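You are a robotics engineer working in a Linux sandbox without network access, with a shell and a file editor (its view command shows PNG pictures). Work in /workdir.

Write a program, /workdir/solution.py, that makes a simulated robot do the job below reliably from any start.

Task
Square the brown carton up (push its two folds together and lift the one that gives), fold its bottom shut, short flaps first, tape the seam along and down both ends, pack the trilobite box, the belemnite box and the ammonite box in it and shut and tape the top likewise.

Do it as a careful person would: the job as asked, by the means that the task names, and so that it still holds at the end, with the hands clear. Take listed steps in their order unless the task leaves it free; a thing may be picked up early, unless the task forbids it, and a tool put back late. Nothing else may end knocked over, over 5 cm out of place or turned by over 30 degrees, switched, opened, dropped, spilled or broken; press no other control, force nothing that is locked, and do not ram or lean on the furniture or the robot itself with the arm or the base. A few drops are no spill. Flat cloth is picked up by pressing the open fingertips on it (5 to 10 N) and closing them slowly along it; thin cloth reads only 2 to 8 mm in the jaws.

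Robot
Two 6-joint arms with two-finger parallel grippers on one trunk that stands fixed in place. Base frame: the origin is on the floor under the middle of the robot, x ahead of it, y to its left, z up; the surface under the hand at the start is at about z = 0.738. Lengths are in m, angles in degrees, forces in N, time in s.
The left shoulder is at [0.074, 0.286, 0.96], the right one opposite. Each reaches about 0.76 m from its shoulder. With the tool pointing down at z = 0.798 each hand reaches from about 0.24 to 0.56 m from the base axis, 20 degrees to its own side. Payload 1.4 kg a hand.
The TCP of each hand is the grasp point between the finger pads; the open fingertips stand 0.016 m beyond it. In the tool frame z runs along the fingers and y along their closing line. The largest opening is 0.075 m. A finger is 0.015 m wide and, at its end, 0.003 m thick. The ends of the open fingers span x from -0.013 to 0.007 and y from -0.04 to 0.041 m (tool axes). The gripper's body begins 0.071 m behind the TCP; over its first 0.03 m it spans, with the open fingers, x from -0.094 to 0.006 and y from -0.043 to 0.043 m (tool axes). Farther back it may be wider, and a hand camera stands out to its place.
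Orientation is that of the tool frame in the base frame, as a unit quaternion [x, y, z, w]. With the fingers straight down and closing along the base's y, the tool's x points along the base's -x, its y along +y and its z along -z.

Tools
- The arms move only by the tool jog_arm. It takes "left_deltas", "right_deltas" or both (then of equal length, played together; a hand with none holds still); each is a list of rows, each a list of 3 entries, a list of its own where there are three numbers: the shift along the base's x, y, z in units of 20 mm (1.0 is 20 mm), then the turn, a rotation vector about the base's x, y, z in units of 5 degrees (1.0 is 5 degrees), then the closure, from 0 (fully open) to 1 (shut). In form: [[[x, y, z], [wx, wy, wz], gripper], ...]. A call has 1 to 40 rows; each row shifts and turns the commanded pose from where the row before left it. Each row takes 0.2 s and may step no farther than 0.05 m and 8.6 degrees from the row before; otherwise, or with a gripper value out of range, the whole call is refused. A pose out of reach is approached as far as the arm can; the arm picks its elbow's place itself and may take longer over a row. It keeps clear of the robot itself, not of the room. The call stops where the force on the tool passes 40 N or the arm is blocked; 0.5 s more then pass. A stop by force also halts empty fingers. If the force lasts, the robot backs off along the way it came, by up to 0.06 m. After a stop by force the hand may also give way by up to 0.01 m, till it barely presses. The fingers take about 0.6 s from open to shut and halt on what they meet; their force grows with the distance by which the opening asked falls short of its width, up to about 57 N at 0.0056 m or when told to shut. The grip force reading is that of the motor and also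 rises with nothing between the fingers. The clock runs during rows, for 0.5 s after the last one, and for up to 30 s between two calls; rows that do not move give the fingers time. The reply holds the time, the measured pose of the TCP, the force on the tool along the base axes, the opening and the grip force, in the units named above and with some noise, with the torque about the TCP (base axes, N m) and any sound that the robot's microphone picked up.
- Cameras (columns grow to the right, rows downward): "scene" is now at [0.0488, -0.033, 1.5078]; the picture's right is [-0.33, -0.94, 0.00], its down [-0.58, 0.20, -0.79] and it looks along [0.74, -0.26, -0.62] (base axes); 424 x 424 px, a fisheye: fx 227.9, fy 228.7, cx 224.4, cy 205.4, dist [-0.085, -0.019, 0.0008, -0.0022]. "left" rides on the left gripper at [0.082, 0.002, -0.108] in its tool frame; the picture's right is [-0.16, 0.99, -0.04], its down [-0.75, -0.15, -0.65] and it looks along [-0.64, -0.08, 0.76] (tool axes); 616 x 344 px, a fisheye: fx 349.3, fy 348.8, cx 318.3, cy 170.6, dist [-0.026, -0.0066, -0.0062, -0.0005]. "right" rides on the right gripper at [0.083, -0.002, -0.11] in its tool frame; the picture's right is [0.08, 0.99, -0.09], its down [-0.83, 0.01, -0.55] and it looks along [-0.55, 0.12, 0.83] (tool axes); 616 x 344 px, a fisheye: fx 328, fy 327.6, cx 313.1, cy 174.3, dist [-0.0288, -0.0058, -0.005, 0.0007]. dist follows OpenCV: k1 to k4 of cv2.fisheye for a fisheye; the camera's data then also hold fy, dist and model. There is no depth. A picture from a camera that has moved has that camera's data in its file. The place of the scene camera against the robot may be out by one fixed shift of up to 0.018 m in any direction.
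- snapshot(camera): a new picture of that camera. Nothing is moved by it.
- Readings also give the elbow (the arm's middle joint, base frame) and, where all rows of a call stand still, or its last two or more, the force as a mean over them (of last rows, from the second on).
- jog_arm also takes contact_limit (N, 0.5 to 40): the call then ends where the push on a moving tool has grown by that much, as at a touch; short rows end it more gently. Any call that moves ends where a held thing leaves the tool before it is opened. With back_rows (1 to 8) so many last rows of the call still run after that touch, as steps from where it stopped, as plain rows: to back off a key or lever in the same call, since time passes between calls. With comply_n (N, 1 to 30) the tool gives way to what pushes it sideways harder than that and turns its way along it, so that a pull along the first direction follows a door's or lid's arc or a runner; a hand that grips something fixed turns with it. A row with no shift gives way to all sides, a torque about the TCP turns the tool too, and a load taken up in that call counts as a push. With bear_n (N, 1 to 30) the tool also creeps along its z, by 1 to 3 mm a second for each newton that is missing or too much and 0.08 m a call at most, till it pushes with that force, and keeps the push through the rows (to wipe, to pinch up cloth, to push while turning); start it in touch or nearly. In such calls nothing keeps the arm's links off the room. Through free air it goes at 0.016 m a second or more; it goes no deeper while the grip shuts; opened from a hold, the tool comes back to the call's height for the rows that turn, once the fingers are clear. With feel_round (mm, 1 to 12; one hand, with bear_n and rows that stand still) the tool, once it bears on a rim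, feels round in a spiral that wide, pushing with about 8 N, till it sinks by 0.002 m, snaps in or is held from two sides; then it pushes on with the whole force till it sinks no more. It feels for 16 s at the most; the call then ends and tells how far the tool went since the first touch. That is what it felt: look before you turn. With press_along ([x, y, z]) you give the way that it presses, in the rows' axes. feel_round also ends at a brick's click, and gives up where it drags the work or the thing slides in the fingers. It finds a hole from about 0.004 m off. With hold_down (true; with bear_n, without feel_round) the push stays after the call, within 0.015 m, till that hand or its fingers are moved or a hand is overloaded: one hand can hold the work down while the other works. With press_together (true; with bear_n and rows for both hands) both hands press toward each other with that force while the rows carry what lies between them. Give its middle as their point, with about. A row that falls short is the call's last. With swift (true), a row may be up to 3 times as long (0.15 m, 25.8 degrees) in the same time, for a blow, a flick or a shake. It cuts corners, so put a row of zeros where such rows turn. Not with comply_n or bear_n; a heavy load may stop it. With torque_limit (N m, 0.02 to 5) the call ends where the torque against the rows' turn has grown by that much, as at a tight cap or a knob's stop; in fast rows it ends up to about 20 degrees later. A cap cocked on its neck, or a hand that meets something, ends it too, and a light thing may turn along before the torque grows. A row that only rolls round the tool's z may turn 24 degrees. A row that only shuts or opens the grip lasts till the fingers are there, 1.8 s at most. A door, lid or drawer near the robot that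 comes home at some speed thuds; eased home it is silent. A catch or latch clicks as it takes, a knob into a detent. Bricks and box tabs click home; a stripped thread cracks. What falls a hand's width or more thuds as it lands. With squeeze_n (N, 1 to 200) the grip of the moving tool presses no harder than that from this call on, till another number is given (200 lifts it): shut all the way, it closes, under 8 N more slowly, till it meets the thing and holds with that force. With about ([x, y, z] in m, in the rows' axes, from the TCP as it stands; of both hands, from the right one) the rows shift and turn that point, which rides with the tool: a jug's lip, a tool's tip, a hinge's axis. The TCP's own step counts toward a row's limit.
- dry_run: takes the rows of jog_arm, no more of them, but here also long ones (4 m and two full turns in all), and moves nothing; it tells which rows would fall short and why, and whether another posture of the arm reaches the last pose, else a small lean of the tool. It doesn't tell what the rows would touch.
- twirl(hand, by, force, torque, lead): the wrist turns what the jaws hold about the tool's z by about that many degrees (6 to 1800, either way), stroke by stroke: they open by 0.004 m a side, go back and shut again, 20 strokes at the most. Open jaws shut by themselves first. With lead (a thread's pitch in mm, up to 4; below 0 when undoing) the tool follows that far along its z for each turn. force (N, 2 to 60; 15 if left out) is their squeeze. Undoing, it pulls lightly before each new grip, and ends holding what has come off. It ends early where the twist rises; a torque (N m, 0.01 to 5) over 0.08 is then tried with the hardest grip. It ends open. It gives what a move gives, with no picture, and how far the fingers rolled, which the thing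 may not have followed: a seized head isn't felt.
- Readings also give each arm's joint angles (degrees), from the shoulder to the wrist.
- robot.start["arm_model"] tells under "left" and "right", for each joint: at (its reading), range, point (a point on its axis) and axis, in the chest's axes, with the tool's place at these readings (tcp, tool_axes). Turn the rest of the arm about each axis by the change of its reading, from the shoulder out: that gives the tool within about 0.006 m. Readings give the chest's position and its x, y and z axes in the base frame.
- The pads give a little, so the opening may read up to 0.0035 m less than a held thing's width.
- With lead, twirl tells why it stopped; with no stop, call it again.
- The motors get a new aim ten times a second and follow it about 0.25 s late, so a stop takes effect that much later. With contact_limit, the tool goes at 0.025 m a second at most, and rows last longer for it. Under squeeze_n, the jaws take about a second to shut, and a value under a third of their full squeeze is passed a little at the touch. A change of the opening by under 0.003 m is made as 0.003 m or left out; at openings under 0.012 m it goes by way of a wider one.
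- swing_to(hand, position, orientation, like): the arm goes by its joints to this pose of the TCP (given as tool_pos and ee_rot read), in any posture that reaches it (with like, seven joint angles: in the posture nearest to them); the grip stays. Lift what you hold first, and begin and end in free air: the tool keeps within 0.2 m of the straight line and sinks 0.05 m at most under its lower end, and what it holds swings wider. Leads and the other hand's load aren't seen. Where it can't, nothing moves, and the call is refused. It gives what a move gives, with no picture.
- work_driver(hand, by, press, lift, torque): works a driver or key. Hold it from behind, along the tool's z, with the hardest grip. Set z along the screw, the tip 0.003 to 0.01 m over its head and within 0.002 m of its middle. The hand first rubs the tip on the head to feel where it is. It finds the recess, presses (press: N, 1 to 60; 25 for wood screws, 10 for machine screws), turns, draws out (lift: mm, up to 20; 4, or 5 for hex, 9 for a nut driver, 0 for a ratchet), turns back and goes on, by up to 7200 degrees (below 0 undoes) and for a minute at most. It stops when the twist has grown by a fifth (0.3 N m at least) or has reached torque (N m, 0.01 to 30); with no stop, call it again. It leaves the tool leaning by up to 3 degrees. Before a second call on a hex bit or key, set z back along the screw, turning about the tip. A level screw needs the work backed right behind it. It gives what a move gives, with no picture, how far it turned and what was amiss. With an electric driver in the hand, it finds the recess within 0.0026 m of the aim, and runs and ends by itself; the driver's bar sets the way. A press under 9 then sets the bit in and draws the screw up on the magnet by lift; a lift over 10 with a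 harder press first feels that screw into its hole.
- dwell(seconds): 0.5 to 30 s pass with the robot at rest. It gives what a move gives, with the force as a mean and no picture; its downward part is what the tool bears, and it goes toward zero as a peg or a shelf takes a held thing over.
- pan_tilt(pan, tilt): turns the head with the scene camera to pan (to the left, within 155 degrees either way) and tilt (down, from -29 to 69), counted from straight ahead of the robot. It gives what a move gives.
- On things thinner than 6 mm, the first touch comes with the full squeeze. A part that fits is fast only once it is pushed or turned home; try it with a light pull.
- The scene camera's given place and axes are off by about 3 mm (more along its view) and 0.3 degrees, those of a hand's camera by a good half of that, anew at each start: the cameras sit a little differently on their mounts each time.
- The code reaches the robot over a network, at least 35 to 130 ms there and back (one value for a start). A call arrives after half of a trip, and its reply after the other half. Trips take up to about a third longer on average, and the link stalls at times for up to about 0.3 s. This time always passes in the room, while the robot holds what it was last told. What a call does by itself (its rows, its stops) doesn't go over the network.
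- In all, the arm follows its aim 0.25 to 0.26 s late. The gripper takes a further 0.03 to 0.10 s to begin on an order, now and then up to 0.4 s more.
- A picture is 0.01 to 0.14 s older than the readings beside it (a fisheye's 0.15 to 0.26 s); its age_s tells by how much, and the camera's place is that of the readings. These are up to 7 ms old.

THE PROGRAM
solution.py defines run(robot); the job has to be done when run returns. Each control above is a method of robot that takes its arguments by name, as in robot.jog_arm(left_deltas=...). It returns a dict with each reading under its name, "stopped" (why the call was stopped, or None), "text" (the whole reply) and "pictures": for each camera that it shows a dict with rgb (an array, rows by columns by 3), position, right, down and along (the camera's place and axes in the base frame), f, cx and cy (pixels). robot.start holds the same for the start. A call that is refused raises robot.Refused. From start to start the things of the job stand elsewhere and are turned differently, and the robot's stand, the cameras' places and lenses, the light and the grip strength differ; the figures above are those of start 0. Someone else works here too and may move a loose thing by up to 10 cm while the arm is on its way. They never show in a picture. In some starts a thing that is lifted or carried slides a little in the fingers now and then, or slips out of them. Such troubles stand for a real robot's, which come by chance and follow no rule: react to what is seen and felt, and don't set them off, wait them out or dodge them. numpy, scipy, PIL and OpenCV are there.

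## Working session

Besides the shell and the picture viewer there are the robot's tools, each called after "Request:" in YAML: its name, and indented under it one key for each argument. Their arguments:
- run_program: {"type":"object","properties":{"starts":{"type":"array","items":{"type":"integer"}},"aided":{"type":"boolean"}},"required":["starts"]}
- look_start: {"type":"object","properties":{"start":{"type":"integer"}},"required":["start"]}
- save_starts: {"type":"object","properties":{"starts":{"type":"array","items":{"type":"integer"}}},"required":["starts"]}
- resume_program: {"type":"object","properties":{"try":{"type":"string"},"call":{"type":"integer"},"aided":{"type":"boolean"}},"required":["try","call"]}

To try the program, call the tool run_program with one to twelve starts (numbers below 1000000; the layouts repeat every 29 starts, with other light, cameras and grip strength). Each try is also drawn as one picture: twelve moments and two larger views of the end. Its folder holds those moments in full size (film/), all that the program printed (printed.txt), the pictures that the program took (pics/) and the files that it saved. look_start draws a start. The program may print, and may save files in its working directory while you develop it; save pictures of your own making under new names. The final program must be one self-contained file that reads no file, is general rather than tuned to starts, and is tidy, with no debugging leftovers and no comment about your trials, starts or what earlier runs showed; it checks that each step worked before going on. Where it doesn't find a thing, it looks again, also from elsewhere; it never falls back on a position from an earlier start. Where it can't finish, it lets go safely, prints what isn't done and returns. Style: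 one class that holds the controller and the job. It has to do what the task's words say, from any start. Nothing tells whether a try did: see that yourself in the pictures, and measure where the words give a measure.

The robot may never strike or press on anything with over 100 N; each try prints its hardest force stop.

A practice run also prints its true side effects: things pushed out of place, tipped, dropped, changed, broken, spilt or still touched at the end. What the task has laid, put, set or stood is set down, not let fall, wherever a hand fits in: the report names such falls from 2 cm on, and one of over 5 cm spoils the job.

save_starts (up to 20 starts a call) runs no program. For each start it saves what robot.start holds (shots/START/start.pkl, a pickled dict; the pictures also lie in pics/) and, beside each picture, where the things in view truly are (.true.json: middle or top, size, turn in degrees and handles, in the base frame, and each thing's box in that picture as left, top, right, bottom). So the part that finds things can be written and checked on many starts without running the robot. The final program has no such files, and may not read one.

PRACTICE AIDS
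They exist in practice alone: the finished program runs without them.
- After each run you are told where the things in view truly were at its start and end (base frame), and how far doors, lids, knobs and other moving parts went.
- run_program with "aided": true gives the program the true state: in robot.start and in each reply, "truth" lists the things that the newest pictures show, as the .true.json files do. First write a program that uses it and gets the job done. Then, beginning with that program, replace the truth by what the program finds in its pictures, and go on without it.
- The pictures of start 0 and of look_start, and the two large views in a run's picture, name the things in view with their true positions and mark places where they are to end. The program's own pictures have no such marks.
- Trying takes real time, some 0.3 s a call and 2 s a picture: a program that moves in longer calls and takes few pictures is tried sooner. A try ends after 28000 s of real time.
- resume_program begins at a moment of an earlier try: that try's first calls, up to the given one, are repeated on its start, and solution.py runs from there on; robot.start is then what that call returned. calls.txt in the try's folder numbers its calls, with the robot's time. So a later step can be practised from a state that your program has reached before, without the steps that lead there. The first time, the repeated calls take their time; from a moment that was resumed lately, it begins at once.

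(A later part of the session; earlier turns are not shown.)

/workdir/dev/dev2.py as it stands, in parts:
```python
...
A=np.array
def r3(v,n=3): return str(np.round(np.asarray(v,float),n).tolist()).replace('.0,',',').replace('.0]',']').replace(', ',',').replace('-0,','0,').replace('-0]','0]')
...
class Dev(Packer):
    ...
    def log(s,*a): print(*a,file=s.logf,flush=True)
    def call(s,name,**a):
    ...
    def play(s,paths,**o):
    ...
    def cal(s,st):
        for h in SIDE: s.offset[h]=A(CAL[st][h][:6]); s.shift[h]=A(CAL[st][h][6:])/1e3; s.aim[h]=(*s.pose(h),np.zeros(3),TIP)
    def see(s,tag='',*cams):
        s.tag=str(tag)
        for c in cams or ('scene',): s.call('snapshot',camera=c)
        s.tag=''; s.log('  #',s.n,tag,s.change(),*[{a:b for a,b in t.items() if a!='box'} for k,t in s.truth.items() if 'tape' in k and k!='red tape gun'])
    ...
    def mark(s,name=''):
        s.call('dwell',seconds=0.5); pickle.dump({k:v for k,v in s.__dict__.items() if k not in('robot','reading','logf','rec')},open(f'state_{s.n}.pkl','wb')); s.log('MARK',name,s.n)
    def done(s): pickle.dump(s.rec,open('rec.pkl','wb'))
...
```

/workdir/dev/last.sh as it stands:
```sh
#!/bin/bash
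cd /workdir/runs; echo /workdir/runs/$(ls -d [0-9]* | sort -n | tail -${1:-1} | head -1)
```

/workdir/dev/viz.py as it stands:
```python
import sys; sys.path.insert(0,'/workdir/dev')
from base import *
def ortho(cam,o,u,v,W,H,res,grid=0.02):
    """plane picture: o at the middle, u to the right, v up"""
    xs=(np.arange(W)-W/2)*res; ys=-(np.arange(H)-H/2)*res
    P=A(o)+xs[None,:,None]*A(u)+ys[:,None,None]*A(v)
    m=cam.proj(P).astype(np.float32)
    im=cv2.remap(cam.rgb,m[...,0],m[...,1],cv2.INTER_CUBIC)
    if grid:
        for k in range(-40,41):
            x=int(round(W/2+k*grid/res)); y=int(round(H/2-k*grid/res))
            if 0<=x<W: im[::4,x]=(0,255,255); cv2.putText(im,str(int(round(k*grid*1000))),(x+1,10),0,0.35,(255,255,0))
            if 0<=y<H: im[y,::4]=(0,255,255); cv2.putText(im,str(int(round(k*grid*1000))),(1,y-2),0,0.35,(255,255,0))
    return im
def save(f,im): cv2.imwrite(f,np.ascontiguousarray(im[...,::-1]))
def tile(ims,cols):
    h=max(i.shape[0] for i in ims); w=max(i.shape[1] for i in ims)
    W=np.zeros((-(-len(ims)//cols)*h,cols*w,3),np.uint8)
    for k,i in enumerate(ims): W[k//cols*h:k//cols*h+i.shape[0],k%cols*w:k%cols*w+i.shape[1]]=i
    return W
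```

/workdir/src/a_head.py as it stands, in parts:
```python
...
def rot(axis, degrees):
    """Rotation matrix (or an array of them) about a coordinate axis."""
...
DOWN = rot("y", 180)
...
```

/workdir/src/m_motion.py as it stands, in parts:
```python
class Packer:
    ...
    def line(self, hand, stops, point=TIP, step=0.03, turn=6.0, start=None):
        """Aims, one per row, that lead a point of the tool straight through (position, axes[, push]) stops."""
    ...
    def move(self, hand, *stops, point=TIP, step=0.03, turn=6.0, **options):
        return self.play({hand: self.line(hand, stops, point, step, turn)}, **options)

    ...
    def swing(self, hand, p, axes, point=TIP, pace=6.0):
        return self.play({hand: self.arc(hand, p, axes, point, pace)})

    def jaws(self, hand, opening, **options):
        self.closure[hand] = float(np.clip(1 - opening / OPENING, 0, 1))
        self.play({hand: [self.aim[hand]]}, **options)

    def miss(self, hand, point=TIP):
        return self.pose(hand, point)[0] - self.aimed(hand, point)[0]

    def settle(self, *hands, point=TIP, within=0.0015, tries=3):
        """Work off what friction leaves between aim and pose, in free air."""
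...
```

```bash
cd /workdir; cat src/a_head.py src/m_motion.py; cat dev/dev2.py; cat dev/mk2.sh
```

```text
import cv2
import numpy as np
from scipy.optimize import least_squares

# The arms: lengths in m, angles in degrees, torques in N m.
SIDE = {"left": -1.0, "right": 1.0}
UPPER_ARM, FOREARM, WRIST = 0.264, np.array([0.245, 0.0, 0.06]), 0.074
HAND = np.array([0.044, 0.0, 0.1663])
JOINT_LOW = np.array([-120, -40, 28, -85, 8, -116.0])
JOINT_HIGH = np.array([120, 112, 170, 85, 172, 116.0])
COMPLIANCE = np.array([0.72, 0.72, 0.72, 5.7, 5.7, 5.7])
FLEX = np.array([0.0, 0.06, 0.15, 0.45, 0.9, 0.9])
FRICTION = np.array([0.45, 1.1, 0.75, 0.75, 0.8, 0.6])
TIP = np.array([-0.003, 0.0, 0.016])
TCP = np.zeros(3)
OPENING = 0.075
X, Y, Z = np.eye(3)


def rot(axis, degrees):
    """Rotation matrix (or an array of them) about a coordinate axis."""
    c, s = np.cos(np.radians(degrees)), np.sin(np.radians(degrees))
    i = "xyz".index(axis)
    j, k = (i + 1) % 3, (i + 2) % 3
    m = np.zeros(np.shape(degrees) + (3, 3))
    m[..., i, i], m[..., j, j], m[..., k, k], m[..., j, k], m[..., k, j] = 1, c, c, -s, s
    return m


DOWN = rot("y", 180)


def turn_by(vector):
    return cv2.Rodrigues(np.radians(np.asarray(vector, float)))[0]


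def turn_of(matrix):
    return np.degrees(cv2.Rodrigues(matrix)[0].ravel())


def from_quaternion(q):
    length = np.linalg.norm(q[:3]) + 1e-12
    return turn_by(np.asarray(q[:3]) / length * np.degrees(2 * np.arctan2(length, q[3])))


def unit(v):
    return np.asarray(v, float) / np.linalg.norm(v, axis=-1, keepdims=True)


def wrap(degrees, period=360):
    return (degrees + period / 2) % period - period / 2


def heading(v):
    return np.degrees(np.arctan2(v[1], v[0]))


def shoulder(hand):
    return np.array([0.06, -0.3 * SIDE[hand], 0.96])


def inverse(hand, p, axes):
    """Joint angles for tool poses."""
    side, fore = SIDE[hand], np.linalg.norm(FOREARM)
    w = p - axes @ HAND - shoulder(hand)
    yaw = np.degrees(np.arctan2(w[..., 1], w[..., 0]))
    m = rot("z", -yaw) @ axes @ rot("y", -90)
    pitch = np.arctan2(-m[..., 2, 0], m[..., 0, 0])
    r = np.hypot(w[..., 0], w[..., 1]) - 0.02 - WRIST * np.cos(pitch)
    z = w[..., 2] + WRIST * np.sin(pitch)
    cosine = (r * r + z * z - UPPER_ARM ** 2 - fore ** 2) / (2 * UPPER_ARM * fore)
    bend = np.arccos(np.clip(cosine, -1, 1))
    lift = np.degrees(np.arctan2(r, z) - np.arctan2(fore * np.sin(bend), UPPER_ARM + fore * np.cos(bend)))
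    elbow = np.degrees(bend + np.arctan2(FOREARM[2], FOREARM[0]))
    return np.stack([side * yaw, lift, elbow, np.degrees(pitch) - lift - elbow + 90,
                     90 - side * np.degrees(np.arcsin(np.clip(m[..., 1, 0], -1, 1))),
                     side * np.degrees(np.arctan2(-m[..., 1, 2], m[..., 1, 1]))], -1)


def forward(hand, q):
    """Tool position and axes, with a point on each joint and its axis."""
    side = SIDE[hand]
    plane = rot("z", side * q[0])
    wrist = plane @ rot("y", q[1] + q[2] + q[3] - 90)
    axes = wrist @ rot("z", -side * (q[4] - 90)) @ rot("x", side * q[5]) @ rot("y", 90)
    points = np.cumsum([shoulder(hand), 0.02 * plane[:, 0], plane @ rot("y", q[1]) @ Z * UPPER_ARM,
                        plane @ rot("y", q[1] + q[2] - 90) @ FOREARM, WRIST * wrist[:, 0], TCP], 0)
    hinges = np.array([side * Z, plane[:, 1], plane[:, 1], plane[:, 1], -side * wrist[:, 2], side * axes[:, 2]])
    return points[-1] + axes @ HAND, axes, points, hinges


def joint_margin(q):
    return np.minimum(q - JOINT_LOW, JOINT_HIGH - q).min(-1)


# Balls (x, y, z, radius in mm, tool axes) that fill a finger and the rest of a hand.
FINGER_BALLS = np.array([[-9, 1, 12, 3], [3, 1, 12, 3], [-22, 3, -5, 6], [1, 3, -5, 6], [-38, 7, -25, 10],
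                         [-20, 7, -25, 10], [-2, 7, -25, 10], [-52, 11, -43, 13], [-28, 11, -43, 13],
                         [-4, 11, -43, 13], [-83, 12, -56, 12]]) / 1000
HAND_BALLS = np.array([[x, y, -76, 15] for x in (-81, -44, -7) for y in (-31, 0, 31)]
                      + [[-44, 0, z, 31] for z in (-110, -140, -170)]
                      + [[10, 0, -120, 12], [45, 0, -120, 12], [85, -8, -120, 21], [85, 8, -120, 21]]) / 1000
STAND = (np.array([0.0, 0.0, 0.828]), np.eye(3), np.array([0.175, 0.46, 0.028]))


def arm_balls(hand, q, opening=0.0):
    """Centres and radii of balls that fill the hand and the forearm."""
    p, axes, points, hinges = forward(hand, q)
    finger = FINGER_BALLS + [0, opening / 2, 0, 0]
    balls = np.vstack([finger, finger * [1, -1, 1, 1], HAND_BALLS])
    arm = [points[4] - SIDE[hand] * hinges[4] * 0.06] + [points[3] + (points[2] - points[3]) * k for k in (0, 0.25, 0.5, 0.75, 1)]
    return np.vstack([p + balls[:, :3] @ axes.T, arm]), np.r_[balls[:, 3], [0.04] * 6]


def box_distance(points, box):
    centre, axes, half = box
    d = np.abs((points - centre) @ axes) - half
    return np.linalg.norm(np.maximum(d, 0), axis=-1) + np.minimum(d.max(-1), 0)


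class Packer:
    def __init__(self, robot):
        self.robot = robot
        self.reading = robot.start
        self.offset = {hand: np.zeros(6) for hand in SIDE}
        self.shift = {hand: np.zeros(3) for hand in SIDE}
        self.load = {hand: (0.0, TCP) for hand in SIDE}
        self.closure = {hand: 0.0 for hand in SIDE}
        self.obstacles = {"stand": STAND}
        self.sent, self.goal, self.slack, self.aim = {}, {}, {}, {}
        for hand in SIDE:
            self.resync(hand)

    # ------------------------------------------------------------------ motion

    def call(self, name, **arguments):
        reply = getattr(self.robot, name)(**arguments)
        if "left_tool_pos" in reply:
            self.reading = reply
        return reply

    def joints(self, hand):
        return np.delete(np.array(self.reading[hand + "_joint angles"], float), 2)

    def width(self, hand):
        return self.reading[hand + "_grip_width"]

    def torques(self, hand, q, push=TCP, point=TIP):
        """Joint torques from the arm's own weight, and from its load and its push at a point of the tool."""
        p, axes, points, hinges = forward(hand, q)
        centres = np.array([points[1:3].mean(0), points[2:4].mean(0), points[4], points[4] + 0.035 * axes[:, 2],
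                            p + axes @ [-0.04, 0, -0.09]])
        weights = np.triu(np.ones((6, 6)))[:, 1:] * [12.8, 9.8, 4.4, 3.4, 7.4]
        own = np.cross(weights @ centres - weights.sum(1)[:, None] * points, -Z)
        weight, centre = self.load[hand]
        outer = np.cross(p + axes @ centre - points, -weight * Z) - np.cross(p + axes @ point - points, push)
        return (own * hinges).sum(1), (outer * hinges).sum(1)

    def true_pose(self, hand, q):
        p, axes = forward(hand, q + self.offset[hand] + FLEX * sum(self.torques(hand, q)))[:2]
        return p + self.shift[hand], axes

    def pose(self, hand, point=TCP):
        """Where a point of the tool truly is, and the tool's axes."""
        p, axes = self.true_pose(hand, self.joints(hand))
        return p + axes @ point, axes

    def aimed(self, hand, point=TCP):
        p, axes = self.aim[hand][:2]
        return p + axes @ point, axes

    def resync(self, hand):
        self.sent[hand] = np.array(self.reading[hand + "_tool_pos"]), from_quaternion(self.reading[hand + "_ee_rot"])
        self.goal[hand], self.slack[hand] = self.joints(hand), np.zeros(6)
        self.aim[hand] = (*self.pose(hand), np.zeros(3), TIP)

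    def margin(self, hand, p, axes, point=TCP):
        """Degrees left to the nearest joint limit in these poses."""
        return joint_margin(inverse(hand, p - axes @ point - self.shift[hand], axes) - self.offset[hand])

    def gaps(self, hand, p, axes, point=TCP, opening=0.0, other=None):
        """Room between the arm in this pose and each obstacle, the other arm among them."""
        q = inverse(hand, p - axes @ point - self.shift[hand], axes)
        centres, radii = arm_balls(hand, q, opening)
        centres += self.shift[hand]
        room = {name: (box_distance(centres, box) - radii).min() for name, box in self.obstacles.items()}
        mate = "left" if hand == "right" else "right"
        other = other or self.aim[mate]
        theirs, sizes = arm_balls(mate, inverse(mate, other[0] - self.shift[mate], other[1]), self.width(mate))
        room["arm"] = (np.linalg.norm(centres[:, None] - theirs - self.shift[mate], axis=-1) - radii[:, None] - sizes).min()
        return room

    def wanted_joints(self, hand, aim):
        """The readings that belong to an aim, and how far the motors give under its forces."""
        q = inverse(hand, aim[0] - self.shift[hand], aim[1])
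        own, outer = self.torques(hand, q, *aim[2:])
        return q - self.offset[hand] - FLEX * (own + outer), COMPLIANCE * outer

    def line(self, hand, stops, point=TIP, step=0.03, turn=6.0, start=None):
        """Aims, one per row, that lead a point of the tool straight through (position, axes[, push]) stops."""
        aims = [start or self.aim[hand]]
        for stop in stops:
            p0, axes0, push0 = aims[-1][:3]
            p0 = p0 + axes0 @ point
            spin = turn_of(stop[1] @ axes0.T)
            push = stop[2] if len(stop) > 2 else TCP
            count = int(max(np.linalg.norm(stop[0] - p0) / step, np.linalg.norm(spin) / turn,
                            np.linalg.norm(push - push0) / 3) - 1e-6) + 1
            for t in np.arange(1, count + 1) / count:
                axes = turn_by(spin * t) @ axes0
                aims.append((p0 + (stop[0] - p0) * t - axes @ point, axes, push0 + (push - push0) * t, point))
        return aims[1:]

    def arc(self, hand, p, axes, point=TIP, pace=6.0):
        """Aims that lead to a pose by evenly turning joints, with a soft start and end."""
        q0 = inverse(hand, self.aim[hand][0] - self.shift[hand], self.aim[hand][1])
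        q1 = inverse(hand, p - axes @ point - self.shift[hand], axes)
        count = int(np.abs((q1 - q0) * [1.3, 1.3, 1, 1, 1, 0.9]).max() / pace) + 2
        t = np.arange(1, count + 1) / count
        poses = [forward(hand, q0 + (q1 - q0) * k)[:2] for k in t - np.sin(2 * np.pi * t) / 14]
        return [(p + self.shift[hand], axes, TCP, point) for p, axes in poses]

    def command(self, hand, aim):
        """The pose to send for an aim: past it by what the joints give and by their friction."""
        q, give = self.wanted_joints(hand, aim)
        goal = q - give
        change = goal - self.goal[hand]
        self.slack[hand] += np.minimum(np.abs(change) / 0.25, 1) * (np.sign(change) * FRICTION - self.slack[hand])
        self.goal[hand], self.aim[hand] = goal, aim
        return forward(hand, np.clip(goal + self.slack[hand], JOINT_LOW, JOINT_HIGH))[:2]

    def play(self, paths, **options):
        """Run the hands' aims together; False if the robot stopped short."""
        rows = {hand: [] for hand in paths}
        for i in range(max(map(len, paths.values()))):
            steps = {}
            for hand, path in paths.items():
                p, axes = self.command(hand, path[min(i, len(path) - 1)])
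                steps[hand] = (p - self.sent[hand][0]) / 0.02, turn_of(axes @ self.sent[hand][1].T) / 5
                self.sent[hand] = p, axes
            parts = int(max(max(np.linalg.norm(d) / 2.45, np.linalg.norm(w) / 1.69) for d, w in steps.values())) + 1
            for hand, (d, w) in steps.items():
                rows[hand] += [[(d / parts).tolist(), (w / parts).tolist(), float(self.closure[hand])]] * parts
        for i in range(0, len(rows[hand]), 40):
            reply = self.call("jog_arm", **{hand + "_deltas": rows[hand][i:i + 40] for hand in paths}, **options)
            if reply["stopped"] or any("out of reach" in key for key in reply):
                for hand in paths:
                    self.resync(hand)
                return False
        return True

    def move(self, hand, *stops, point=TIP, step=0.03, turn=6.0, **options):
        return self.play({hand: self.line(hand, stops, point, step, turn)}, **options)

    def nudge(self, hand, by, push=TCP, point=TIP, **options):
        p, axes = self.aimed(hand, point)
        return self.move(hand, (p + by, axes, push), point=point, **options)

    def swing(self, hand, p, axes, point=TIP, pace=6.0):
        return self.play({hand: self.arc(hand, p, axes, point, pace)})

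    def jaws(self, hand, opening, **options):
        self.closure[hand] = float(np.clip(1 - opening / OPENING, 0, 1))
        self.play({hand: [self.aim[hand]]}, **options)

    def miss(self, hand, point=TIP):
        return self.pose(hand, point)[0] - self.aimed(hand, point)[0]

    def settle(self, *hands, point=TIP, within=0.0015, tries=3):
        """Work off what friction leaves between aim and pose, in free air."""
        for _ in range(tries):
            late = [hand for hand in hands if np.linalg.norm(self.miss(hand, point)) > within]
            if not late:
                return
            for hand in late:
                error = self.wanted_joints(hand, self.aim[hand])[0] - self.joints(hand)
                slack = self.slack[hand]
                onward = np.where(error * slack > 0, slack + error * [1, 1, 1, 0.6, 0.6, 0.6], np.sign(error) * FRICTION * 0.8)
                self.slack[hand] = np.where(np.abs(error) > [0.1, 0.1, 0.12, 0.2, 0.2, 0.4], np.clip(onward, -3, 3), slack)
            self.play({hand: [self.aim[hand]] for hand in late})



import pickle, glob, time
A=np.array
def r3(v,n=3): return str(np.round(np.asarray(v,float),n).tolist()).replace('.0,',',').replace('.0]',']').replace(', ',',').replace('-0,','0,').replace('-0]','0]')
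CAL={5:{'left':[0.32,-1.31,-0.24,4.69,-0.11,0,21.82,1.66,-4.79],'right':[-0.08,-0.52,-0.54,0.96,-0.19,0,4.95,0.05,1.36]},
     17:{'left':[0.7,-0.44,-0.66,-3.81,1.35,0,-14.71,-2.37,3.67],'right':[0.04,-0.23,-0.9,3.25,0.99,0,12.61,4.4,-0.32]}}
class Dev(Packer):
    def __init__(s,robot,run=None,n=None):
        s.n=0; s.truth={}; s.quiet=False; s.strict=True; s.ignore=set()
        super().__init__(robot)
        if run: s.__dict__.update(pickle.load(open(glob.glob(f'/workdir/runs/{run}*/state_{n}.pkl')[0],'rb')))
        s.logf=open('log.txt','w'); s.rec=[]; s.tag=''
        for t in robot.start.get('truth') or []: s.truth[t['name']]=t
    def log(s,*a): print(*a,file=s.logf,flush=True)
    def call(s,name,**a):
        r=super().call(name,**a); s.n+=1
        for t in r.get('truth') or []: s.truth[t['name']]=t
        if name=='snapshot':
            c=a['camera']; d=r['pictures'][c]
            s.rec.append(dict(n=s.n,cam=c,tag=s.tag,pic=d,truth=dict(s.truth),q={h:s.joints(h) for h in SIDE},w={h:s.width(h) for h in SIDE},pose={h:s.pose(h) for h in SIDE},reading={k:v for k,v in s.reading.items() if k not in('pictures','text','truth')}))
            cv2.imwrite(f'v{s.n:03d}_{c}{"_"+s.tag if s.tag else ""}.png',d['rgb'][...,::-1])
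        if name=='jog_arm':
            ex=' '.join(k[:24]+':'+str(v)[:60] for k,v in r.items() if not k.startswith(('left_','right_','chest','head','left joints','right joints')) and k not in('t','text','truth','pictures','stopped') and v and 'so far' not in k)
            s.extra=('STOP '+r['stopped'][10:110] if r['stopped'] else '')+ex
        return r
    def play(s,paths,**o):
        aims={h:p[-1] for h,p in paths.items()}; m={h:min(s.margin(h,a[0],a[1]) for a in p) for h,p in paths.items()}
        for k,t in s.truth.items():
            if 'centre' in t and 'size' in t and 'brown' not in k and not(k=='red tape gun' and s.load['right'][0]) and k not in s.ignore: s.obstacles[k]=(A(t['centre']),rot('z',t['yaw']),A(t['size'])/2)
            else: s.obstacles.pop(k,0)
        warn={}; N=max(map(len,paths.values()))
        for i in list(range(0,N,2))+[N-1]:
            now={h:p[min(i,len(p)-1)] for h,p in paths.items()}
            for h,a in now.items():
                for k,g in s.gaps(h,a[0],a[1],opening=(1-s.closure[h])*.075,other=now.get('left' if h=='right' else 'right')).items():
                    if g<.004: warn[h[0]+':'+k]=min(warn.get(h[0]+':'+k,9),round(g*1e3))
        pre={h:(s.joints(h),s.goal[h].copy()) for h in paths}
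        ok=super().play(paths,**o)
        if ok:
            with open('fric.txt','a') as ff:
                for h in paths: print(int(SIDE[h]),N,s.load[h][0],np.linalg.norm(s.aim[h][2]).round(1),*np.r_[s.joints(h)-pre[h][0],s.goal[h]-pre[h][1],s.slack[h],s.joints(h)-s.goal[h]].round(2),file=ff)
        if warn: s.extra+=' NEAR '+str(warn)
        s.extra+=s.change()
        s.log(('.' if s.quiet and not s.extra else '')+str(s.n),f"t{s.reading['t']:.0f}",' | '.join(f"{h[0]} {r3(s.pose(h,a[3])[0]*1e3,0)} e{r3((s.pose(h,a[3])[0]-a[0]-a[1]@a[3])*1e3,0)} F{r3(s.reading[h+'_ft_force'],0)} w{s.width(h)*1e3:.0f} q{r3(s.joints(h),0)}"+(f' MARGIN{m[h]:.0f}' if m[h]<0 else '') for h,a in aims.items()),s.extra)
        if not ok and s.strict and 'contact_limit' not in o: s.see('fail','scene',*paths); s.done(); raise RuntimeError('stopped')
        return ok
    def cal(s,st):
        for h in SIDE: s.offset[h]=A(CAL[st][h][:6]); s.shift[h]=A(CAL[st][h][6:])/1e3; s.aim[h]=(*s.pose(h),np.zeros(3),TIP)
    def see(s,tag='',*cams):
        s.tag=str(tag)
        for c in cams or ('scene',): s.call('snapshot',camera=c)
        s.tag=''; s.log('  #',s.n,tag,s.change(),*[{a:b for a,b in t.items() if a!='box'} for k,t in s.truth.items() if 'tape' in k and k!='red tape gun'])
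    def change(s):
        T=s.truth; c=T.get('brown carton')
        if not c: return ''
        now={'C':r3(np.r_[A(c['centre'])*1e3,c['yaw'],c['tilt']],0),**{''.join(w[0] for w in k.split()[2:]):'%.0f'%(t['now']+1e-3) for k,t in T.items() if 'now' in t and 'back wall' not in k and 'right wall' not in k}}
        now={k:v.replace('-0','0') for k,v in now.items()}; old=getattr(s,'shown',now); s.shown=now
        return ''.join(f' {k}={v}' for k,v in now.items() if old.get(k,'0')!=v)
    def tell(s,tag=''):
        T=s.truth; c=T.get('brown carton',{})
        s.log('  #',s.n,tag,r3(c.get('centre',[0])),c.get('yaw'),c.get('tilt'),' '.join(''.join(w[0] for w in k.split()[2:])+'=%.0f'%t['now'] for k,t in sorted(T.items()) if 'now' in t and abs(t['now'])>0.6 and 'back wall' not in k and 'right wall' not in k),*[{a:b for a,b in t.items() if a!='box'} for k,t in T.items() if 'tape' in k and k!='red tape gun'])
    def mark(s,name=''):
        s.call('dwell',seconds=0.5); pickle.dump({k:v for k,v in s.__dict__.items() if k not in('robot','reading','logf','rec')},open(f'state_{s.n}.pkl','wb')); s.log('MARK',name,s.n)
    def done(s): pickle.dump(s.rec,open('rec.pkl','wb'))
    def watch(s,h,T,view,dist,zmin=0.80):
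        """hand pose from which its camera sees T"""
        cp,cv=A([.082,0,-.109]),unit([-.35,0,.93]); view=unit(view); ax=np.cross(cv,view); R0=turn_by(unit(ax)*np.degrees(np.arccos(cv@view))); best=None
        for roll in range(0,360,10):
            R=turn_by(view*roll)@R0; p=A(T)-R@(cp+cv*dist); m=s.margin(h,p,R)
            if p[2]>zmin and (best is None or m>best[0]): best=(m,p,R)
        s.swing(h,best[1],best[2],point=TCP)
    def gun(s):
        g=s.truth['red tape gun']
        if hasattr(s,'BB'):
            p,R=s.pose('right'); c=R.T@(A(g['centre'])-p); u=unit(R.T@(A(g['centre'])-A(g['handles'][0]))) if 'handles' in g else Z
            s.log('  gun',r3(g['centre']),g['yaw'],g['tilt'],'off',r3((s.BB@c+s.o)*1e3,0),'dir',r3(s.BB@u,2))
        return A(g['centre']),rot('z',g['yaw'])
    def get_gun(d):
        h='right'; CG=A([.03,0,0]); d.quiet=True
        d.call('pan_tilt',pan=-35,tilt=58); d.see(); c,G=d.gun()
        def take(c,G,u,B):
            R=G@B; o=A([u,-.0175,-.005]); p=c+G@o
            d.swing(h,p+.07*Z,R,TCP); d.move(h,(p,R),point=TCP,step=.012); d.settle(h); d.jaws(h,0)
            d.load[h]=(4.5,B.T@(CG-o)); return o
        BA=rot('y',-12)@DOWN; o=take(c,G,-.062,BA)
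        d.nudge(h,.02*Z,step=.006)
        G2=rot('z',45); c2=c+[0,-.02,0]
        d.move(h,(c2+.02*Z,G2@BA),(c2,G2@BA),point=BA.T@-o,step=.006,turn=4)
        d.load[h]=(0,TCP); d.nudge(h,0*Z); d.jaws(h,.06); d.nudge(h,.09*Z); d.see('turned'); c,G=d.gun()
        BB=rot('y',-5)@DOWN@rot('z',180); o=take(c,G,-.045,BB)
        d.o,d.BB=o,BB; d.roller=BB.T@(A([.141,-.05,0])-o); d.gun()
        d.nudge(h,.12*Z,step=.01); d.see('up'); d.gun(); d.quiet=False
#!/bin/bash
cd /workdir; (cat src/*.py dev/dev2.py; cat) > solution.py; python3 -c "import solution"
```

```bash
cd /workdir; sed -n '/^        d.nudge(h,.12\*Z/,$p' solution.py | tail -n +2; cat dev/lg; cat dev/crop.py; cat dev/fake.py; ls runs | tail -5; python3 -c "
import json
for t in json.load(open('shots/17/pics/000_scene.true.json')) if isinstance(json.load(open('shots/17/pics/000_scene.true.json')),list) else json.load(open('shots/17/pics/000_scene.true.json'))['things']:
    if 'brown' in t['name']: print({k:v for k,v in t.items() if k!='box'})
"
```

```text
def run(robot):
    d=Dev(robot); d.cal(17); l,r='left','right'; d.ignore={'carton leaflet'}
    d.call('pan_tilt',pan=-20,tilt=58); d.see()
    T=0.747; tl,tr,zr=33,27,.0055
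    C=d.truth['brown carton']; Rc=rot('z',C['yaw']+90); s=-Rc[:,1]; f=Rc[:,0]
    L=A(C['centre'])-0.1*s-.01*f; L[2]=T
    RL=Rc@rot('x',-tl)@DOWN; RR=Rc@rot('x',tr)@DOWN
    d.closure={l:1,r:1}
    def both(kl,zl,kr,zr,F=0,P=0,step=.004): return d.play({l:d.line(l,[(L+kl*s+zl*Z,RL,F*s-P*Z)],step=step),r:d.line(r,[(L+(.34-kr)*s+zr*Z,RR,-F*s)],step=step)})
    d.play({l:d.arc(l,L-.012*s+.05*Z,RL),r:d.arc(r,L+.352*s+.05*Z,RR)})
    both(-.012,.01,-.012,.02,step=.01)
    both(-.001,.004,-.008,zr); d.settle(l,r,within=.0015)
    both(.0,.002,-.008,zr,0,6); d.see('near',l,r); d.mark()
    both(.0,.002,.0,zr,4,6); d.see('touch',l,r)
    for F,z in ((7,.008),(10,.015),(14,.015),(18,.015),(22,.015),(26,.015),(30,.015)):
        if np.linalg.norm(d.miss(r)-d.miss(l))>.025 or d.truth['brown carton left wall']['now']>6: break
        both(.0,.002,.0,zr+z,F,6); d.see(F,l,r); d.log(d.truth['brown carton left wall']['now'])
    d.mark(); d.done()
#!/bin/bash
cd $(/workdir/dev/last.sh ${2:-1}); sed -E 's/ q\[[^]]*\]//g' log.txt | grep -E "${1:-.}" | cut -c1-220; tail -n 4 printed.txt | cut -c1-300
#!/usr/bin/env python3
"""crop.py cols scale  glob:x,y,w,h ...  (hand pictures are turned by 180 first) -> /tmp/a.png"""
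import sys,glob,cv2,subprocess; sys.path.insert(0,'/workdir/dev')
from viz import tile
D=subprocess.check_output('/workdir/dev/last.sh').decode().strip(); ims=[]
for a in sys.argv[3:]:
    g,b=a.split(':'); b=[float(v) for v in b.split(',')]; x,y,w,h=map(int,b[:4]); k=b[4] if len(b)>4 else float(sys.argv[2])
    for f in sorted(glob.glob(g if '/' in g else D+'/'+g)):
        im=cv2.imread(f); im=im if 'scene' in f else im[::-1,::-1]
        im=cv2.resize(im[y:y+h,x:x+w],None,fx=k,fy=k,interpolation=cv2.INTER_CUBIC if k>1 else cv2.INTER_AREA); cv2.putText(im,f.split('/')[-1][1:-4].replace('_scene',''),(2,12),0,0.45,(0,255,255)); ims.append(im)
cv2.imwrite('/tmp/a.png',tile(ims,int(sys.argv[1])))
#!/usr/bin/env python3
"""fake.py start|runNNN : plays solution.py on a perfect kinematic robot, prints warnings"""
import sys,os,json,pickle,glob,numpy as np; sys.path.insert(0,'/workdir'); os.makedirs('/tmp/fake',exist_ok=True); os.chdir('/tmp/fake')
import solution as S
from scipy.spatial.transform import Rotation as Rot
class Fake:
    Refused=ValueError
    def __init__(s,run):
        rec=pickle.load(open(glob.glob(f'/workdir/runs/{run}*/rec.pkl')[0],'rb')); n=int(sys.argv[2]) if len(sys.argv)>2 else 0
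        e=([x for x in rec if x['n']<=n] or rec[:1])[-1]; s.r=dict(e['reading'],truth=list(e['truth'].values()),stopped=None); s.pic=e['pic']; s.start=dict(s.r)
        s.c={h:(np.array(s.r[h+'_tool_pos']),S.from_quaternion(s.r[h+'_ee_rot'])) for h in S.SIDE}
        if n: s.c=pickle.load(open(glob.glob(f'/workdir/runs/{run}*/state_{n}.pkl')[0],'rb'))['sent']
    def jog_arm(s,**a):
        for h in S.SIDE:
            for d,w,g in a.get(h+'_deltas',[]):
                p,R=s.c[h]; s.c[h]=p,R=p+np.array(d)*.02,S.turn_by(np.array(w)*5)@R
                s.r.update({h+'_tool_pos':p,h+'_ee_rot':Rot.from_matrix(R).as_quat(),h+'_joint angles':np.insert(S.inverse(h,p,R),2,0),h+'_grip_width':.075*(1-g)})
        return dict(s.r)
    def snapshot(s,camera): return dict(pictures={camera:s.pic})
    def __getattr__(s,k): return lambda **a: dict(s.r)
S.Packer.miss=lambda *a,**k:np.zeros(3)
S.run(Fake(sys.argv[1]))
import re; last=None
for l in open('log.txt'):
    k=re.findall(r"'(\w:[^']*)'|(MARGIN)",l)
    if l.startswith('!'): print(l.rstrip())
    elif k and k!=last: print(re.sub(r' [eF]\[[^]]*\]','',l.rstrip())[:230])
    if not l.startswith(' '): last=k
020_start5
021_start17
022_start17
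023_start17
024_start17
{'name': 'brown carton', 'centre': [0.4, -0.171, 0.749], 'size': [0.2, 0.091, 0.004], 'yaw': -100.0, 'tilt': 0, 'foot_top_z': [0.747, 0.751]}
{'name': 'brown carton inside', 'top': [0.361, -0.163, 0.821], 'size': [0.188, 0.128], 'yaw': -100.0}
{'name': 'brown carton front bottom flap', 'centre': [0.32, -0.156, 0.749], 'handles': [[0.299, -0.119, 0.749]], 'moves': 'turns', 'axis': [0.18, 0.98, 0.0], 'pivot': [0.355, -0.162, 0.749], 'now': 0.0, 'shut_open': [90.0, 0.0]}
{'name': 'brown carton left bottom flap', 'centre': [0.329, -0.127, 0.755], 'handles': [[0.298, -0.144, 0.756]], 'moves': 'turns', 'axis': [-0.18, -0.98, 0.03], 'pivot': [0.364, -0.133, 0.755], 'now': 0.0, 'shut_open': [90.0, 0.0]}
{'name': 'brown carton back bottom flap', 'centre': [0.295, -0.294, 0.758], 'handles': [[0.262, -0.32, 0.758]], 'moves': 'turns', 'axis': [-0.18, -0.98, 0.0], 'pivot': [0.33, -0.3, 0.758], 'now': 0.0, 'shut_open': [90.0, 0.0]}
{'name': 'brown carton left wall', 'centre': [0.405, -0.141, 0.755], 'moves': 'turns', 'axis': [-0.98, 0.18, 0.0], 'pivot': [0.393, -0.21, 0.756], 'now': 2.0, 'shut_open': [90.0, 0.0]}
{'name': 'brown carton back wall', 'centre': [0.375, -0.308, 0.758], 'moves': 'turns', 'axis': [-0.98, 0.18, 0.0], 'pivot': [0.357, -0.407, 0.756], 'now': 178.0, 'shut_open': [90.0, 0.0]}
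{'name': 'brown carton front top flap', 'centre': [0.48, -0.185, 0.749], 'handles': [[0.507, -0.19, 0.749]], 'moves': 'turns', 'axis': [-0.18, -0.98, 0.0], 'pivot': [0.445, -0.179, 0.749], 'now': 0.0, 'shut_open': [90.0, 0.0]}
{'name': 'brown carton left top flap', 'centre': [0.481, -0.155, 0.755], 'handles': [[0.508, -0.16, 0.755]], 'moves': 'turns', 'axis': [0.18, 0.98, -0.03], 'pivot': [0.446, -0.148, 0.755], 'now': 0.0, 'shut_open': [90.0, 0.0]}
{'name': 'brown carton back top flap', 'centre': [0.455, -0.323, 0.758], 'handles': [[0.481, -0.328, 0.758]], 'moves': 'turns', 'axis': [0.18, 0.98, 0.0], 'pivot': [0.419, -0.316, 0.758], 'now': 0.0, 'shut_open': [90.0, 0.0]}
```

```bash
cd /workdir; dev/mk2.sh <<'EOF'
def run(robot):
    d=Dev(robot); d.cal(17); l,r='left','right'; d.ignore={'carton leaflet'}; d.strict=False
    d.call('pan_tilt',pan=-20,tilt=58); d.see()
    T=0.747
    C=d.truth['brown carton']; Rc=rot('z',C['yaw']+90); s=-Rc[:,1]; f=Rc[:,0]
    L=A(C['centre'])-0.1*s; L[2]=T
    R=Rc@DOWN; d.closure={l:1,r:1}
    S=L+.14*s+.066*f
    d.swing(r,S+.06*Z,R); d.move(r,(S+.018*Z,R),step=.01); d.settle(r,within=.001); d.see('above',r)
    d.move(r,(S+.009*Z,R,-3*Z),step=.003); d.see('in',r,'scene'); d.mark()
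    d.jaws(r,.012); d.see('open12',r,'scene'); d.log(d.truth['brown carton left wall']['now'],d.reading['right_gripper_force'])
    for z in (.02,.035,.05):
        d.move(r,(S+z*Z,R),step=.004); d.see(z,r,'scene'); d.log(d.truth['brown carton left wall']['now'],d.reading['right_gripper_force'])
    d.mark(); d.done()
EOF
python3 dev/fake.py 024
```

```text
(no output)
```

Request:
run_program:
  starts: [17]
  aided: true

```text
start 17: the program ran to its end; ended at 18 s after 25 calls; force stops 0; side effects: none; picture: runs/025_start17/film.png
truly, at the start (base frame, m): brown carton middle [0.4, -0.171, 0.749], turned -100.0 degrees; trilobite box middle [0.297, 0.035, 0.773], turned 91.0 degrees; brown carton inside top [0.361, -0.163, 0.821], turned -100.0 degrees; belemnite box middle [0.461, 0.043, 0.773], turned -99.0 degrees; ammonite box middle [0.377, 0.035, 0.773], turned 169.0 degrees; brown carton front bottom flap middle [0.32, -0.156, 0.749], turned to 0.0 degrees (shut 90.0, open 0.0); brown carton left bottom flap middle [0.329, -0.127, 0.755], turned to 0.0 degrees (shut 90.0, open 0.0); brown carton back bottom flap middle [0.295, -0.294, 0.758], turned to 0.0 degrees (shut 90.0, open 0.0); brown carton left wall middle [0.405, -0.141, 0.755], turned to 2.0 degrees (shut 90.0, open 0.0); brown carton back wall middle [0.375, -0.308, 0.758], turned to 178.0 degrees (shut 90.0, open 0.0); brown carton front top flap middle [0.48, -0.185, 0.749], turned to 0.0 degrees (shut 90.0, open 0.0); brown carton left top flap middle [0.481, -0.155, 0.755], turned to 0.0 degrees (shut 90.0, open 0.0); brown carton back top flap middle [0.455, -0.323, 0.758], turned to 0.0 degrees (shut 90.0, open 0.0); loan board middle [0.377, 0.035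, 0.753], turned 90.0 degrees; carton leaflet middle [0.721, -0.25, 0.88], turned -82.0 degrees; red tape gun middle [0.407, -0.552, 0.776], turned -6.0 degrees
truly, at the end (base frame, m): brown carton middle [0.4, -0.171, 0.749], turned -100.0 degrees; trilobite box middle [0.297, 0.035, 0.773], turned 91.0 degrees; brown carton inside top [0.361, -0.163, 0.821], turned -100.0 degrees; belemnite box middle [0.461, 0.043, 0.773], turned -99.0 degrees; ammonite box middle [0.377, 0.035, 0.773], turned 169.0 degrees; brown carton front top flap middle [0.48, -0.185, 0.749], turned to 0.0 degrees (shut 90.0, open 0.0); brown carton left top flap middle [0.481, -0.155, 0.755], turned to 0.0 degrees (shut 90.0, open 0.0); brown carton left wall middle [0.405, -0.141, 0.755], turned to 2.0 degrees (shut 90.0, open 0.0); brown carton back top flap middle [0.455, -0.323, 0.758], turned to 0.5 degrees (shut 90.0, open 0.0); brown carton back wall middle [0.375, -0.308, 0.758], turned to 178.0 degrees (shut 90.0, open 0.0); brown carton front bottom flap middle [0.32, -0.156, 0.749], turned to 0.0 degrees (shut 90.0, open 0.0); brown carton left bottom flap middle [0.329, -0.127, 0.755], turned to 0.0 degrees (shut 90.0, open 0.0); brown carton back bottom flap middle [0.295, -0.294, 0.758], turned to 0.0 degrees (shut 90.0, open 0.0); carton leaflet middle [0.721, -0.25, 0.88], turned -82.0 degrees; loan board middle [0.377, 0.035, 0.753], turned 90.0 degrees; red tape gun middle [0.407, -0.552, 0.776], turned -6.0 degrees
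truly, parts that move: brown carton front bottom flap turns from 90 (shut) to 0 (open) degrees: 0 at the start, 0 to 0 on the way, 0 at the end; brown carton left bottom flap turns from 90 (shut) to 0 (open) degrees: 0 at the start, 0 to 0 on the way, 0 at the end; brown carton back bottom flap turns from 90 (shut) to 0 (open) degrees: 0 at the start, 0 to 0 on the way, 0 at the end; brown carton left wall turns from 90 (shut) to 0 (open) degrees: 2 at the start, 2 to 2 on the way, 2 at the end; brown carton back wall turns from 90 (shut) to 0 (open) degrees: 178 at the start, 178 to 178 on the way, 178 at the end; brown carton front top flap turns from 90 (shut) to 0 (open) degrees: 0 at the start, 0 to 0 on the way, 0 at the end; brown carton left top flap turns from 90 (shut) to 0 (open) degrees: 0 at the start, 0 to 0 on the way, 0 at the end; brown carton back top flap turns from 90 (shut) to 0 (open) degrees: 0 at the start, 0 to 0.5 on the way, 0.5 at the end
```

```bash
cd /workdir; dev/lg; python3 dev/crop.py 3 1 'v*right*:100,0,420,344'
```

```text
  # 2  
3 t4 r [455,-224,807] e[-3,-2,0] F[-4,-1,1] w0 
4 t5 r [455,-222,765] e[-3,-1,0] F[0,0,0] w0 
5 t6 r [457,-222,763] e[-1,-1,-2] F[-5,0,1] w0 
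6 t7 r [458,-221,764] e[0,1,-1] F[-4,-1,0] w0 
7 t8 r [459,-223,766] e[1,-1,1] F[-4,1,0] w0 
  # 8 above 
9 t9 r [456,-223,758] e[-2,-1,2] F[1,1,7] w0  btf=1
  # 11 in 
MARK  12
13 t12 r [456,-222,760] e[-2,0,4] F[-1,0,1] w12 
  # 15 open12 
2.0 0.1
16 t14 r [456,-223,764] e[-2,-1,-3] F[0,0,-3] w12 
  # 18 0.02 
2.0 0.0
19 t15 r [455,-223,779] e[-3,-1,-3] F[1,1,-2] w12 
  # 21 0.035 
2.0 0.0
22 t17 r [456,-222,793] e[-2,0,-4] F[1,0,-2] w12 
  # 24 0.05 
2.0 0.0
MARK  25
```

View /tmp/a.png

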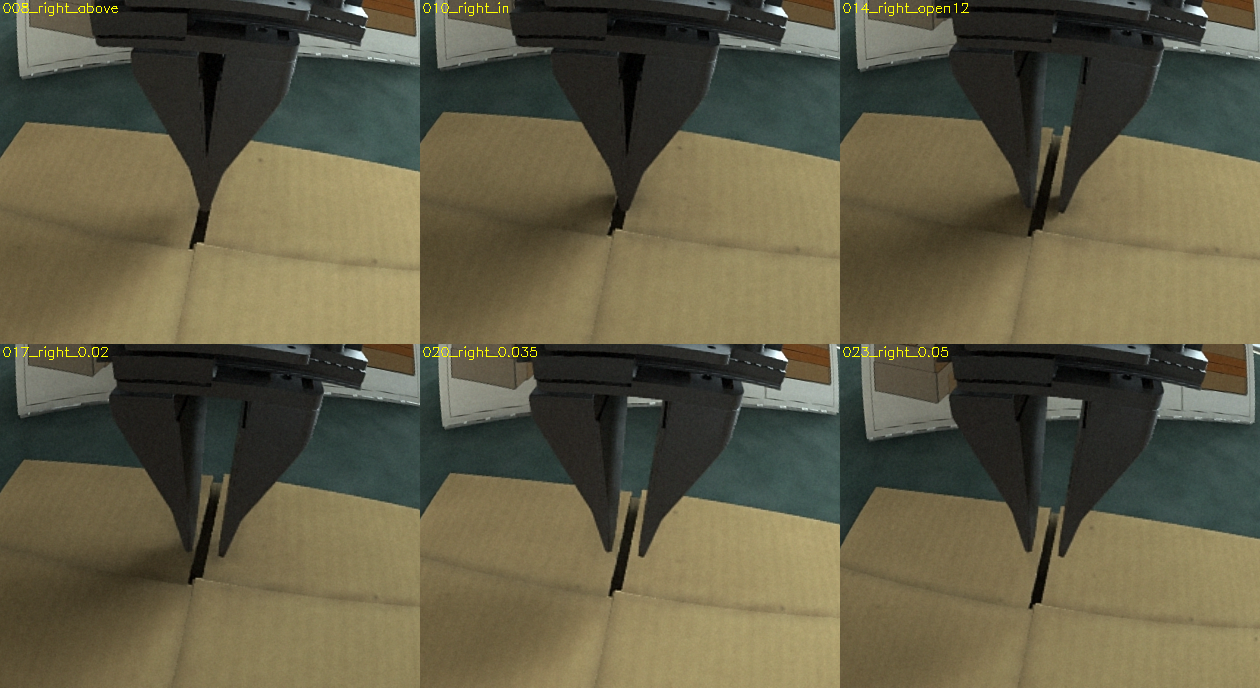

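```bash
cd /workdir; dev/mk2.sh <<'EOF'
def run(robot):
    d=Dev(robot,'025',12); l,r='left','right'
    T=0.747
    C=d.truth['brown carton']; Rc=rot('z',C['yaw']+90); s=-Rc[:,1]; f=Rc[:,0]
    L=A(C['centre'])-0.1*s; L[2]=T
    R=Rc@DOWN; d.closure={l:1,r:1}
    S=L+.14*s+.066*f
    for k in (-4,3,-2,0): d.move(r,(S+.006*Z,R,-5*Z+k*s),step=.003)
    d.move(r,(S+.006*Z,R,-12*Z),step=.003)
    d.see('in',r); d.mark()
    d.jaws(r,.012); d.see('open12',r); d.log(d.truth['brown carton left wall']['now'],d.reading['right_gripper_force'])
    for z in (.02,.035,.05):
        d.move(r,(S+z*Z,R),step=.004); d.see(z,r); d.log(d.truth['brown carton left wall']['now'],d.reading['right_gripper_force'])
    d.mark(); d.done()
EOF
```

```text
(no output)
```

Request:
resume_program:
  try: "025_start17"
  call: 12
  aided: true

```text
start 17: the program ran to its end; ended at 24 s after 16 calls; force stops 0; side effects: loan back top is still touched; picture: runs/026_start17/film.png
truly, at the start (base frame, m): brown carton middle [0.4, -0.171, 0.749], turned -100.0 degrees; trilobite box middle [0.297, 0.035, 0.773], turned 91.0 degrees; brown carton inside top [0.361, -0.163, 0.821], turned -100.0 degrees; belemnite box middle [0.461, 0.043, 0.773], turned -99.0 degrees; ammonite box middle [0.377, 0.035, 0.773], turned 169.0 degrees; brown carton front bottom flap middle [0.32, -0.156, 0.749], turned to 0.0 degrees (shut 90.0, open 0.0); brown carton left bottom flap middle [0.329, -0.127, 0.755], turned to 0.0 degrees (shut 90.0, open 0.0); brown carton back bottom flap middle [0.295, -0.294, 0.758], turned to 0.0 degrees (shut 90.0, open 0.0); brown carton left wall middle [0.405, -0.141, 0.755], turned to 2.0 degrees (shut 90.0, open 0.0); brown carton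 back wall middle [0.375, -0.308, 0.758], turned to 178.0 degrees (shut 90.0, open 0.0); brown carton front top flap middle [0.48, -0.185, 0.749], turned to 0.0 degrees (shut 90.0, open 0.0); brown carton left top flap middle [0.481, -0.155, 0.755], turned to 0.0 degrees (shut 90.0, open 0.0); brown carton back top flap middle [0.455, -0.323, 0.758], turned to 0.0 degrees (shut 90.0, open 0.0); loan board middle [0.377, 0.035, 0.753], turned 90.0 degrees; carton leaflet middle [0.721, -0.25, 0.88], turned -82.0 degrees; red tape gun middle [0.407, -0.552, 0.776], turned -6.0 degrees
truly, at the end (base frame, m): brown carton middle [0.399, -0.172, 0.749], turned -101.0 degrees; trilobite box middle [0.297, 0.035, 0.773], turned 91.0 degrees; brown carton inside top [0.361, -0.165, 0.821], turned -101.0 degrees; belemnite box middle [0.461, 0.043, 0.773], turned -99.0 degrees; ammonite box middle [0.377, 0.035, 0.773], turned 169.0 degrees; brown carton front top flap middle [0.479, -0.187, 0.749], turned to 0.0 degrees (shut 90.0, open 0.0); brown carton left top flap middle [0.481, -0.157, 0.755], turned to 0.3 degrees (shut 90.0, open 0.0); brown carton left wall middle [0.405, -0.143, 0.755], turned to 2.0 degrees (shut 90.0, open 0.0); brown carton back top flap middle [0.454, -0.325, 0.758], turned to 0.5 degrees (shut 90.0, open 0.0); brown carton back wall middle [0.374, -0.31, 0.758], turned to 178.0 degrees (shut 90.0, open 0.0); brown carton front bottom flap middle [0.32, -0.157, 0.749], turned to -0.0 degrees (shut 90.0, open 0.0); brown carton left bottom flap middle [0.329, -0.128, 0.755], turned to 0.0 degrees (shut 90.0, open 0.0); brown carton back bottom flap middle [0.294, -0.295, 0.758], turned to 0.0 degrees (shut 90.0, open 0.0); carton leaflet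 middle [0.721, -0.25, 0.88], turned -82.0 degrees; loan board middle [0.377, 0.035, 0.753], turned 90.0 degrees; red tape gun middle [0.407, -0.552, 0.776], turned -6.0 degrees
truly, parts that move: brown carton front bottom flap turns from 90 (shut) to 0 (open) degrees: 0 at the start, 0 to 0 on the way, -0 at the end; brown carton left bottom flap turns from 90 (shut) to 0 (open) degrees: 0 at the start, 0 to 0 on the way, 0 at the end; brown carton back bottom flap turns from 90 (shut) to 0 (open) degrees: 0 at the start, 0 to 0 on the way, 0 at the end; brown carton left wall turns from 90 (shut) to 0 (open) degrees: 2 at the start, 2 to 2 on the way, 2 at the end; brown carton back wall turns from 90 (shut) to 0 (open) degrees: 178 at the start, 178 to 178 on the way, 178 at the end; brown carton front top flap turns from 90 (shut) to 0 (open) degrees: 0 at the start, 0 to 0 on the way, 0 at the end; brown carton left top flap turns from 90 (shut) to 0 (open) degrees: 0 at the start, 0 to 0.3 on the way, 0.3 at the end; brown carton back top flap turns from 90 (shut) to 0 (open) degrees: 0 at the start, 0 to 0.6 on the way, 0.5 at the end
```

```bash
cd /workdir; dev/lg; python3 dev/crop.py 5 1.5 'v*right*:230,130,160,160'
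```

```text
13 t11 r [456,-218,758] e[-2,4,5] F[-3,-4,11] w0  C=[400,-170,749,-100,0]
14 t12 r [456,-225,757] e[-2,-3,4] F[1,4,10] w0 
15 t13 r [456,-218,758] e[-2,4,5] F[-4,-2,6] w0 
16 t14 r [456,-223,758] e[-2,-1,5] F[-1,2,7] w0 
17 t15 r [456,-223,756] e[-2,-1,3] F[0,1,16] w0 
  # 18 in 
MARK  19
20 t18 r [456,-220,760] e[-2,2,7] F[1,1,-1] w12 right hand out of reach,:row 1 (row 1: the arm can't take that pose from this posture C=[400,-172,749,-101,0]
  # 21 open12 
2.0 0.0
22 t20 r [457,-222,758] e[-1,0,-9] F[2,2,14] w12 
  # 23 0.02 
2.0 0.0
24 t21 r [456,-222,759] e[-2,0,-23] F[4,3,8] w12  C=[399,-172,749,-101,0]
  # 25 0.035 
2.0 0.1
26 t22 r [456,-223,761] e[-2,-1,-36] F[5,3,2] w12 
  # 27 0.05 
2.0 0.1
MARK  28
```

View /tmp/a.png

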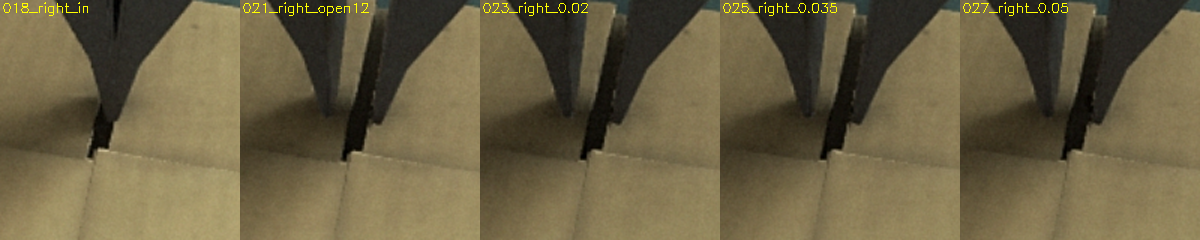

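```bash
cd /workdir
dev/mk2.sh <<'EOF'
def run(robot):
    d=Dev(robot,'024',12); l,r='left','right'; d.strict=False
    T=0.747; tl,tr=36,27
    W=lambda:d.truth['brown carton left wall']['now']
    for zl,zr in ((.003,.008),(.003,.010),(.005,.009),(.002,.007),(.004,.011),(.004,.007),(.006,.012)):
        C=d.truth['brown carton']; Rc=rot('z',C['yaw']+90); s=-Rc[:,1]; f=Rc[:,0]
        L=A(C['centre'])-0.1*s-.0*f; L[2]=T
        RL=Rc@rot('x',-tl)@DOWN; RR=Rc@rot('x',tr)@DOWN
        def both(kl,zl,kr,zr,F=0,P=0,step=.004): return d.play({l:d.line(l,[(L+kl*s+zl*Z,RL,F*s-P*Z)],step=step),r:d.line(r,[(L+(.34-kr)*s+zr*Z,RR,-F*s)],step=step)})
        both(-.008,zl,-.008,zr); d.settle(l,r,within=.001,tries=2)
        both(.0,zl,.0,zr,4); d.see('touch',l,r)
        for F,z in ((12,.01),(22,.02),(30,.02)):
            if np.linalg.norm(d.miss(r)-d.miss(l))>.035 or W()>6: break
            both(.0,zl,.0,zr+z,F,2); d.log('!',zl,zr,F,W(),d.truth['brown carton']['tilt'],r3(d.miss(l)*1e3,0),r3(d.miss(r)*1e3,0))
        d.see('end',l,r)
        if W()>2.5: break
        both(0,zl,0,zr,3); both(-.01,zl+.002,-.01,zr+.002); d.see()
    d.mark(); d.done()
EOF
```

```text
(no output)
```

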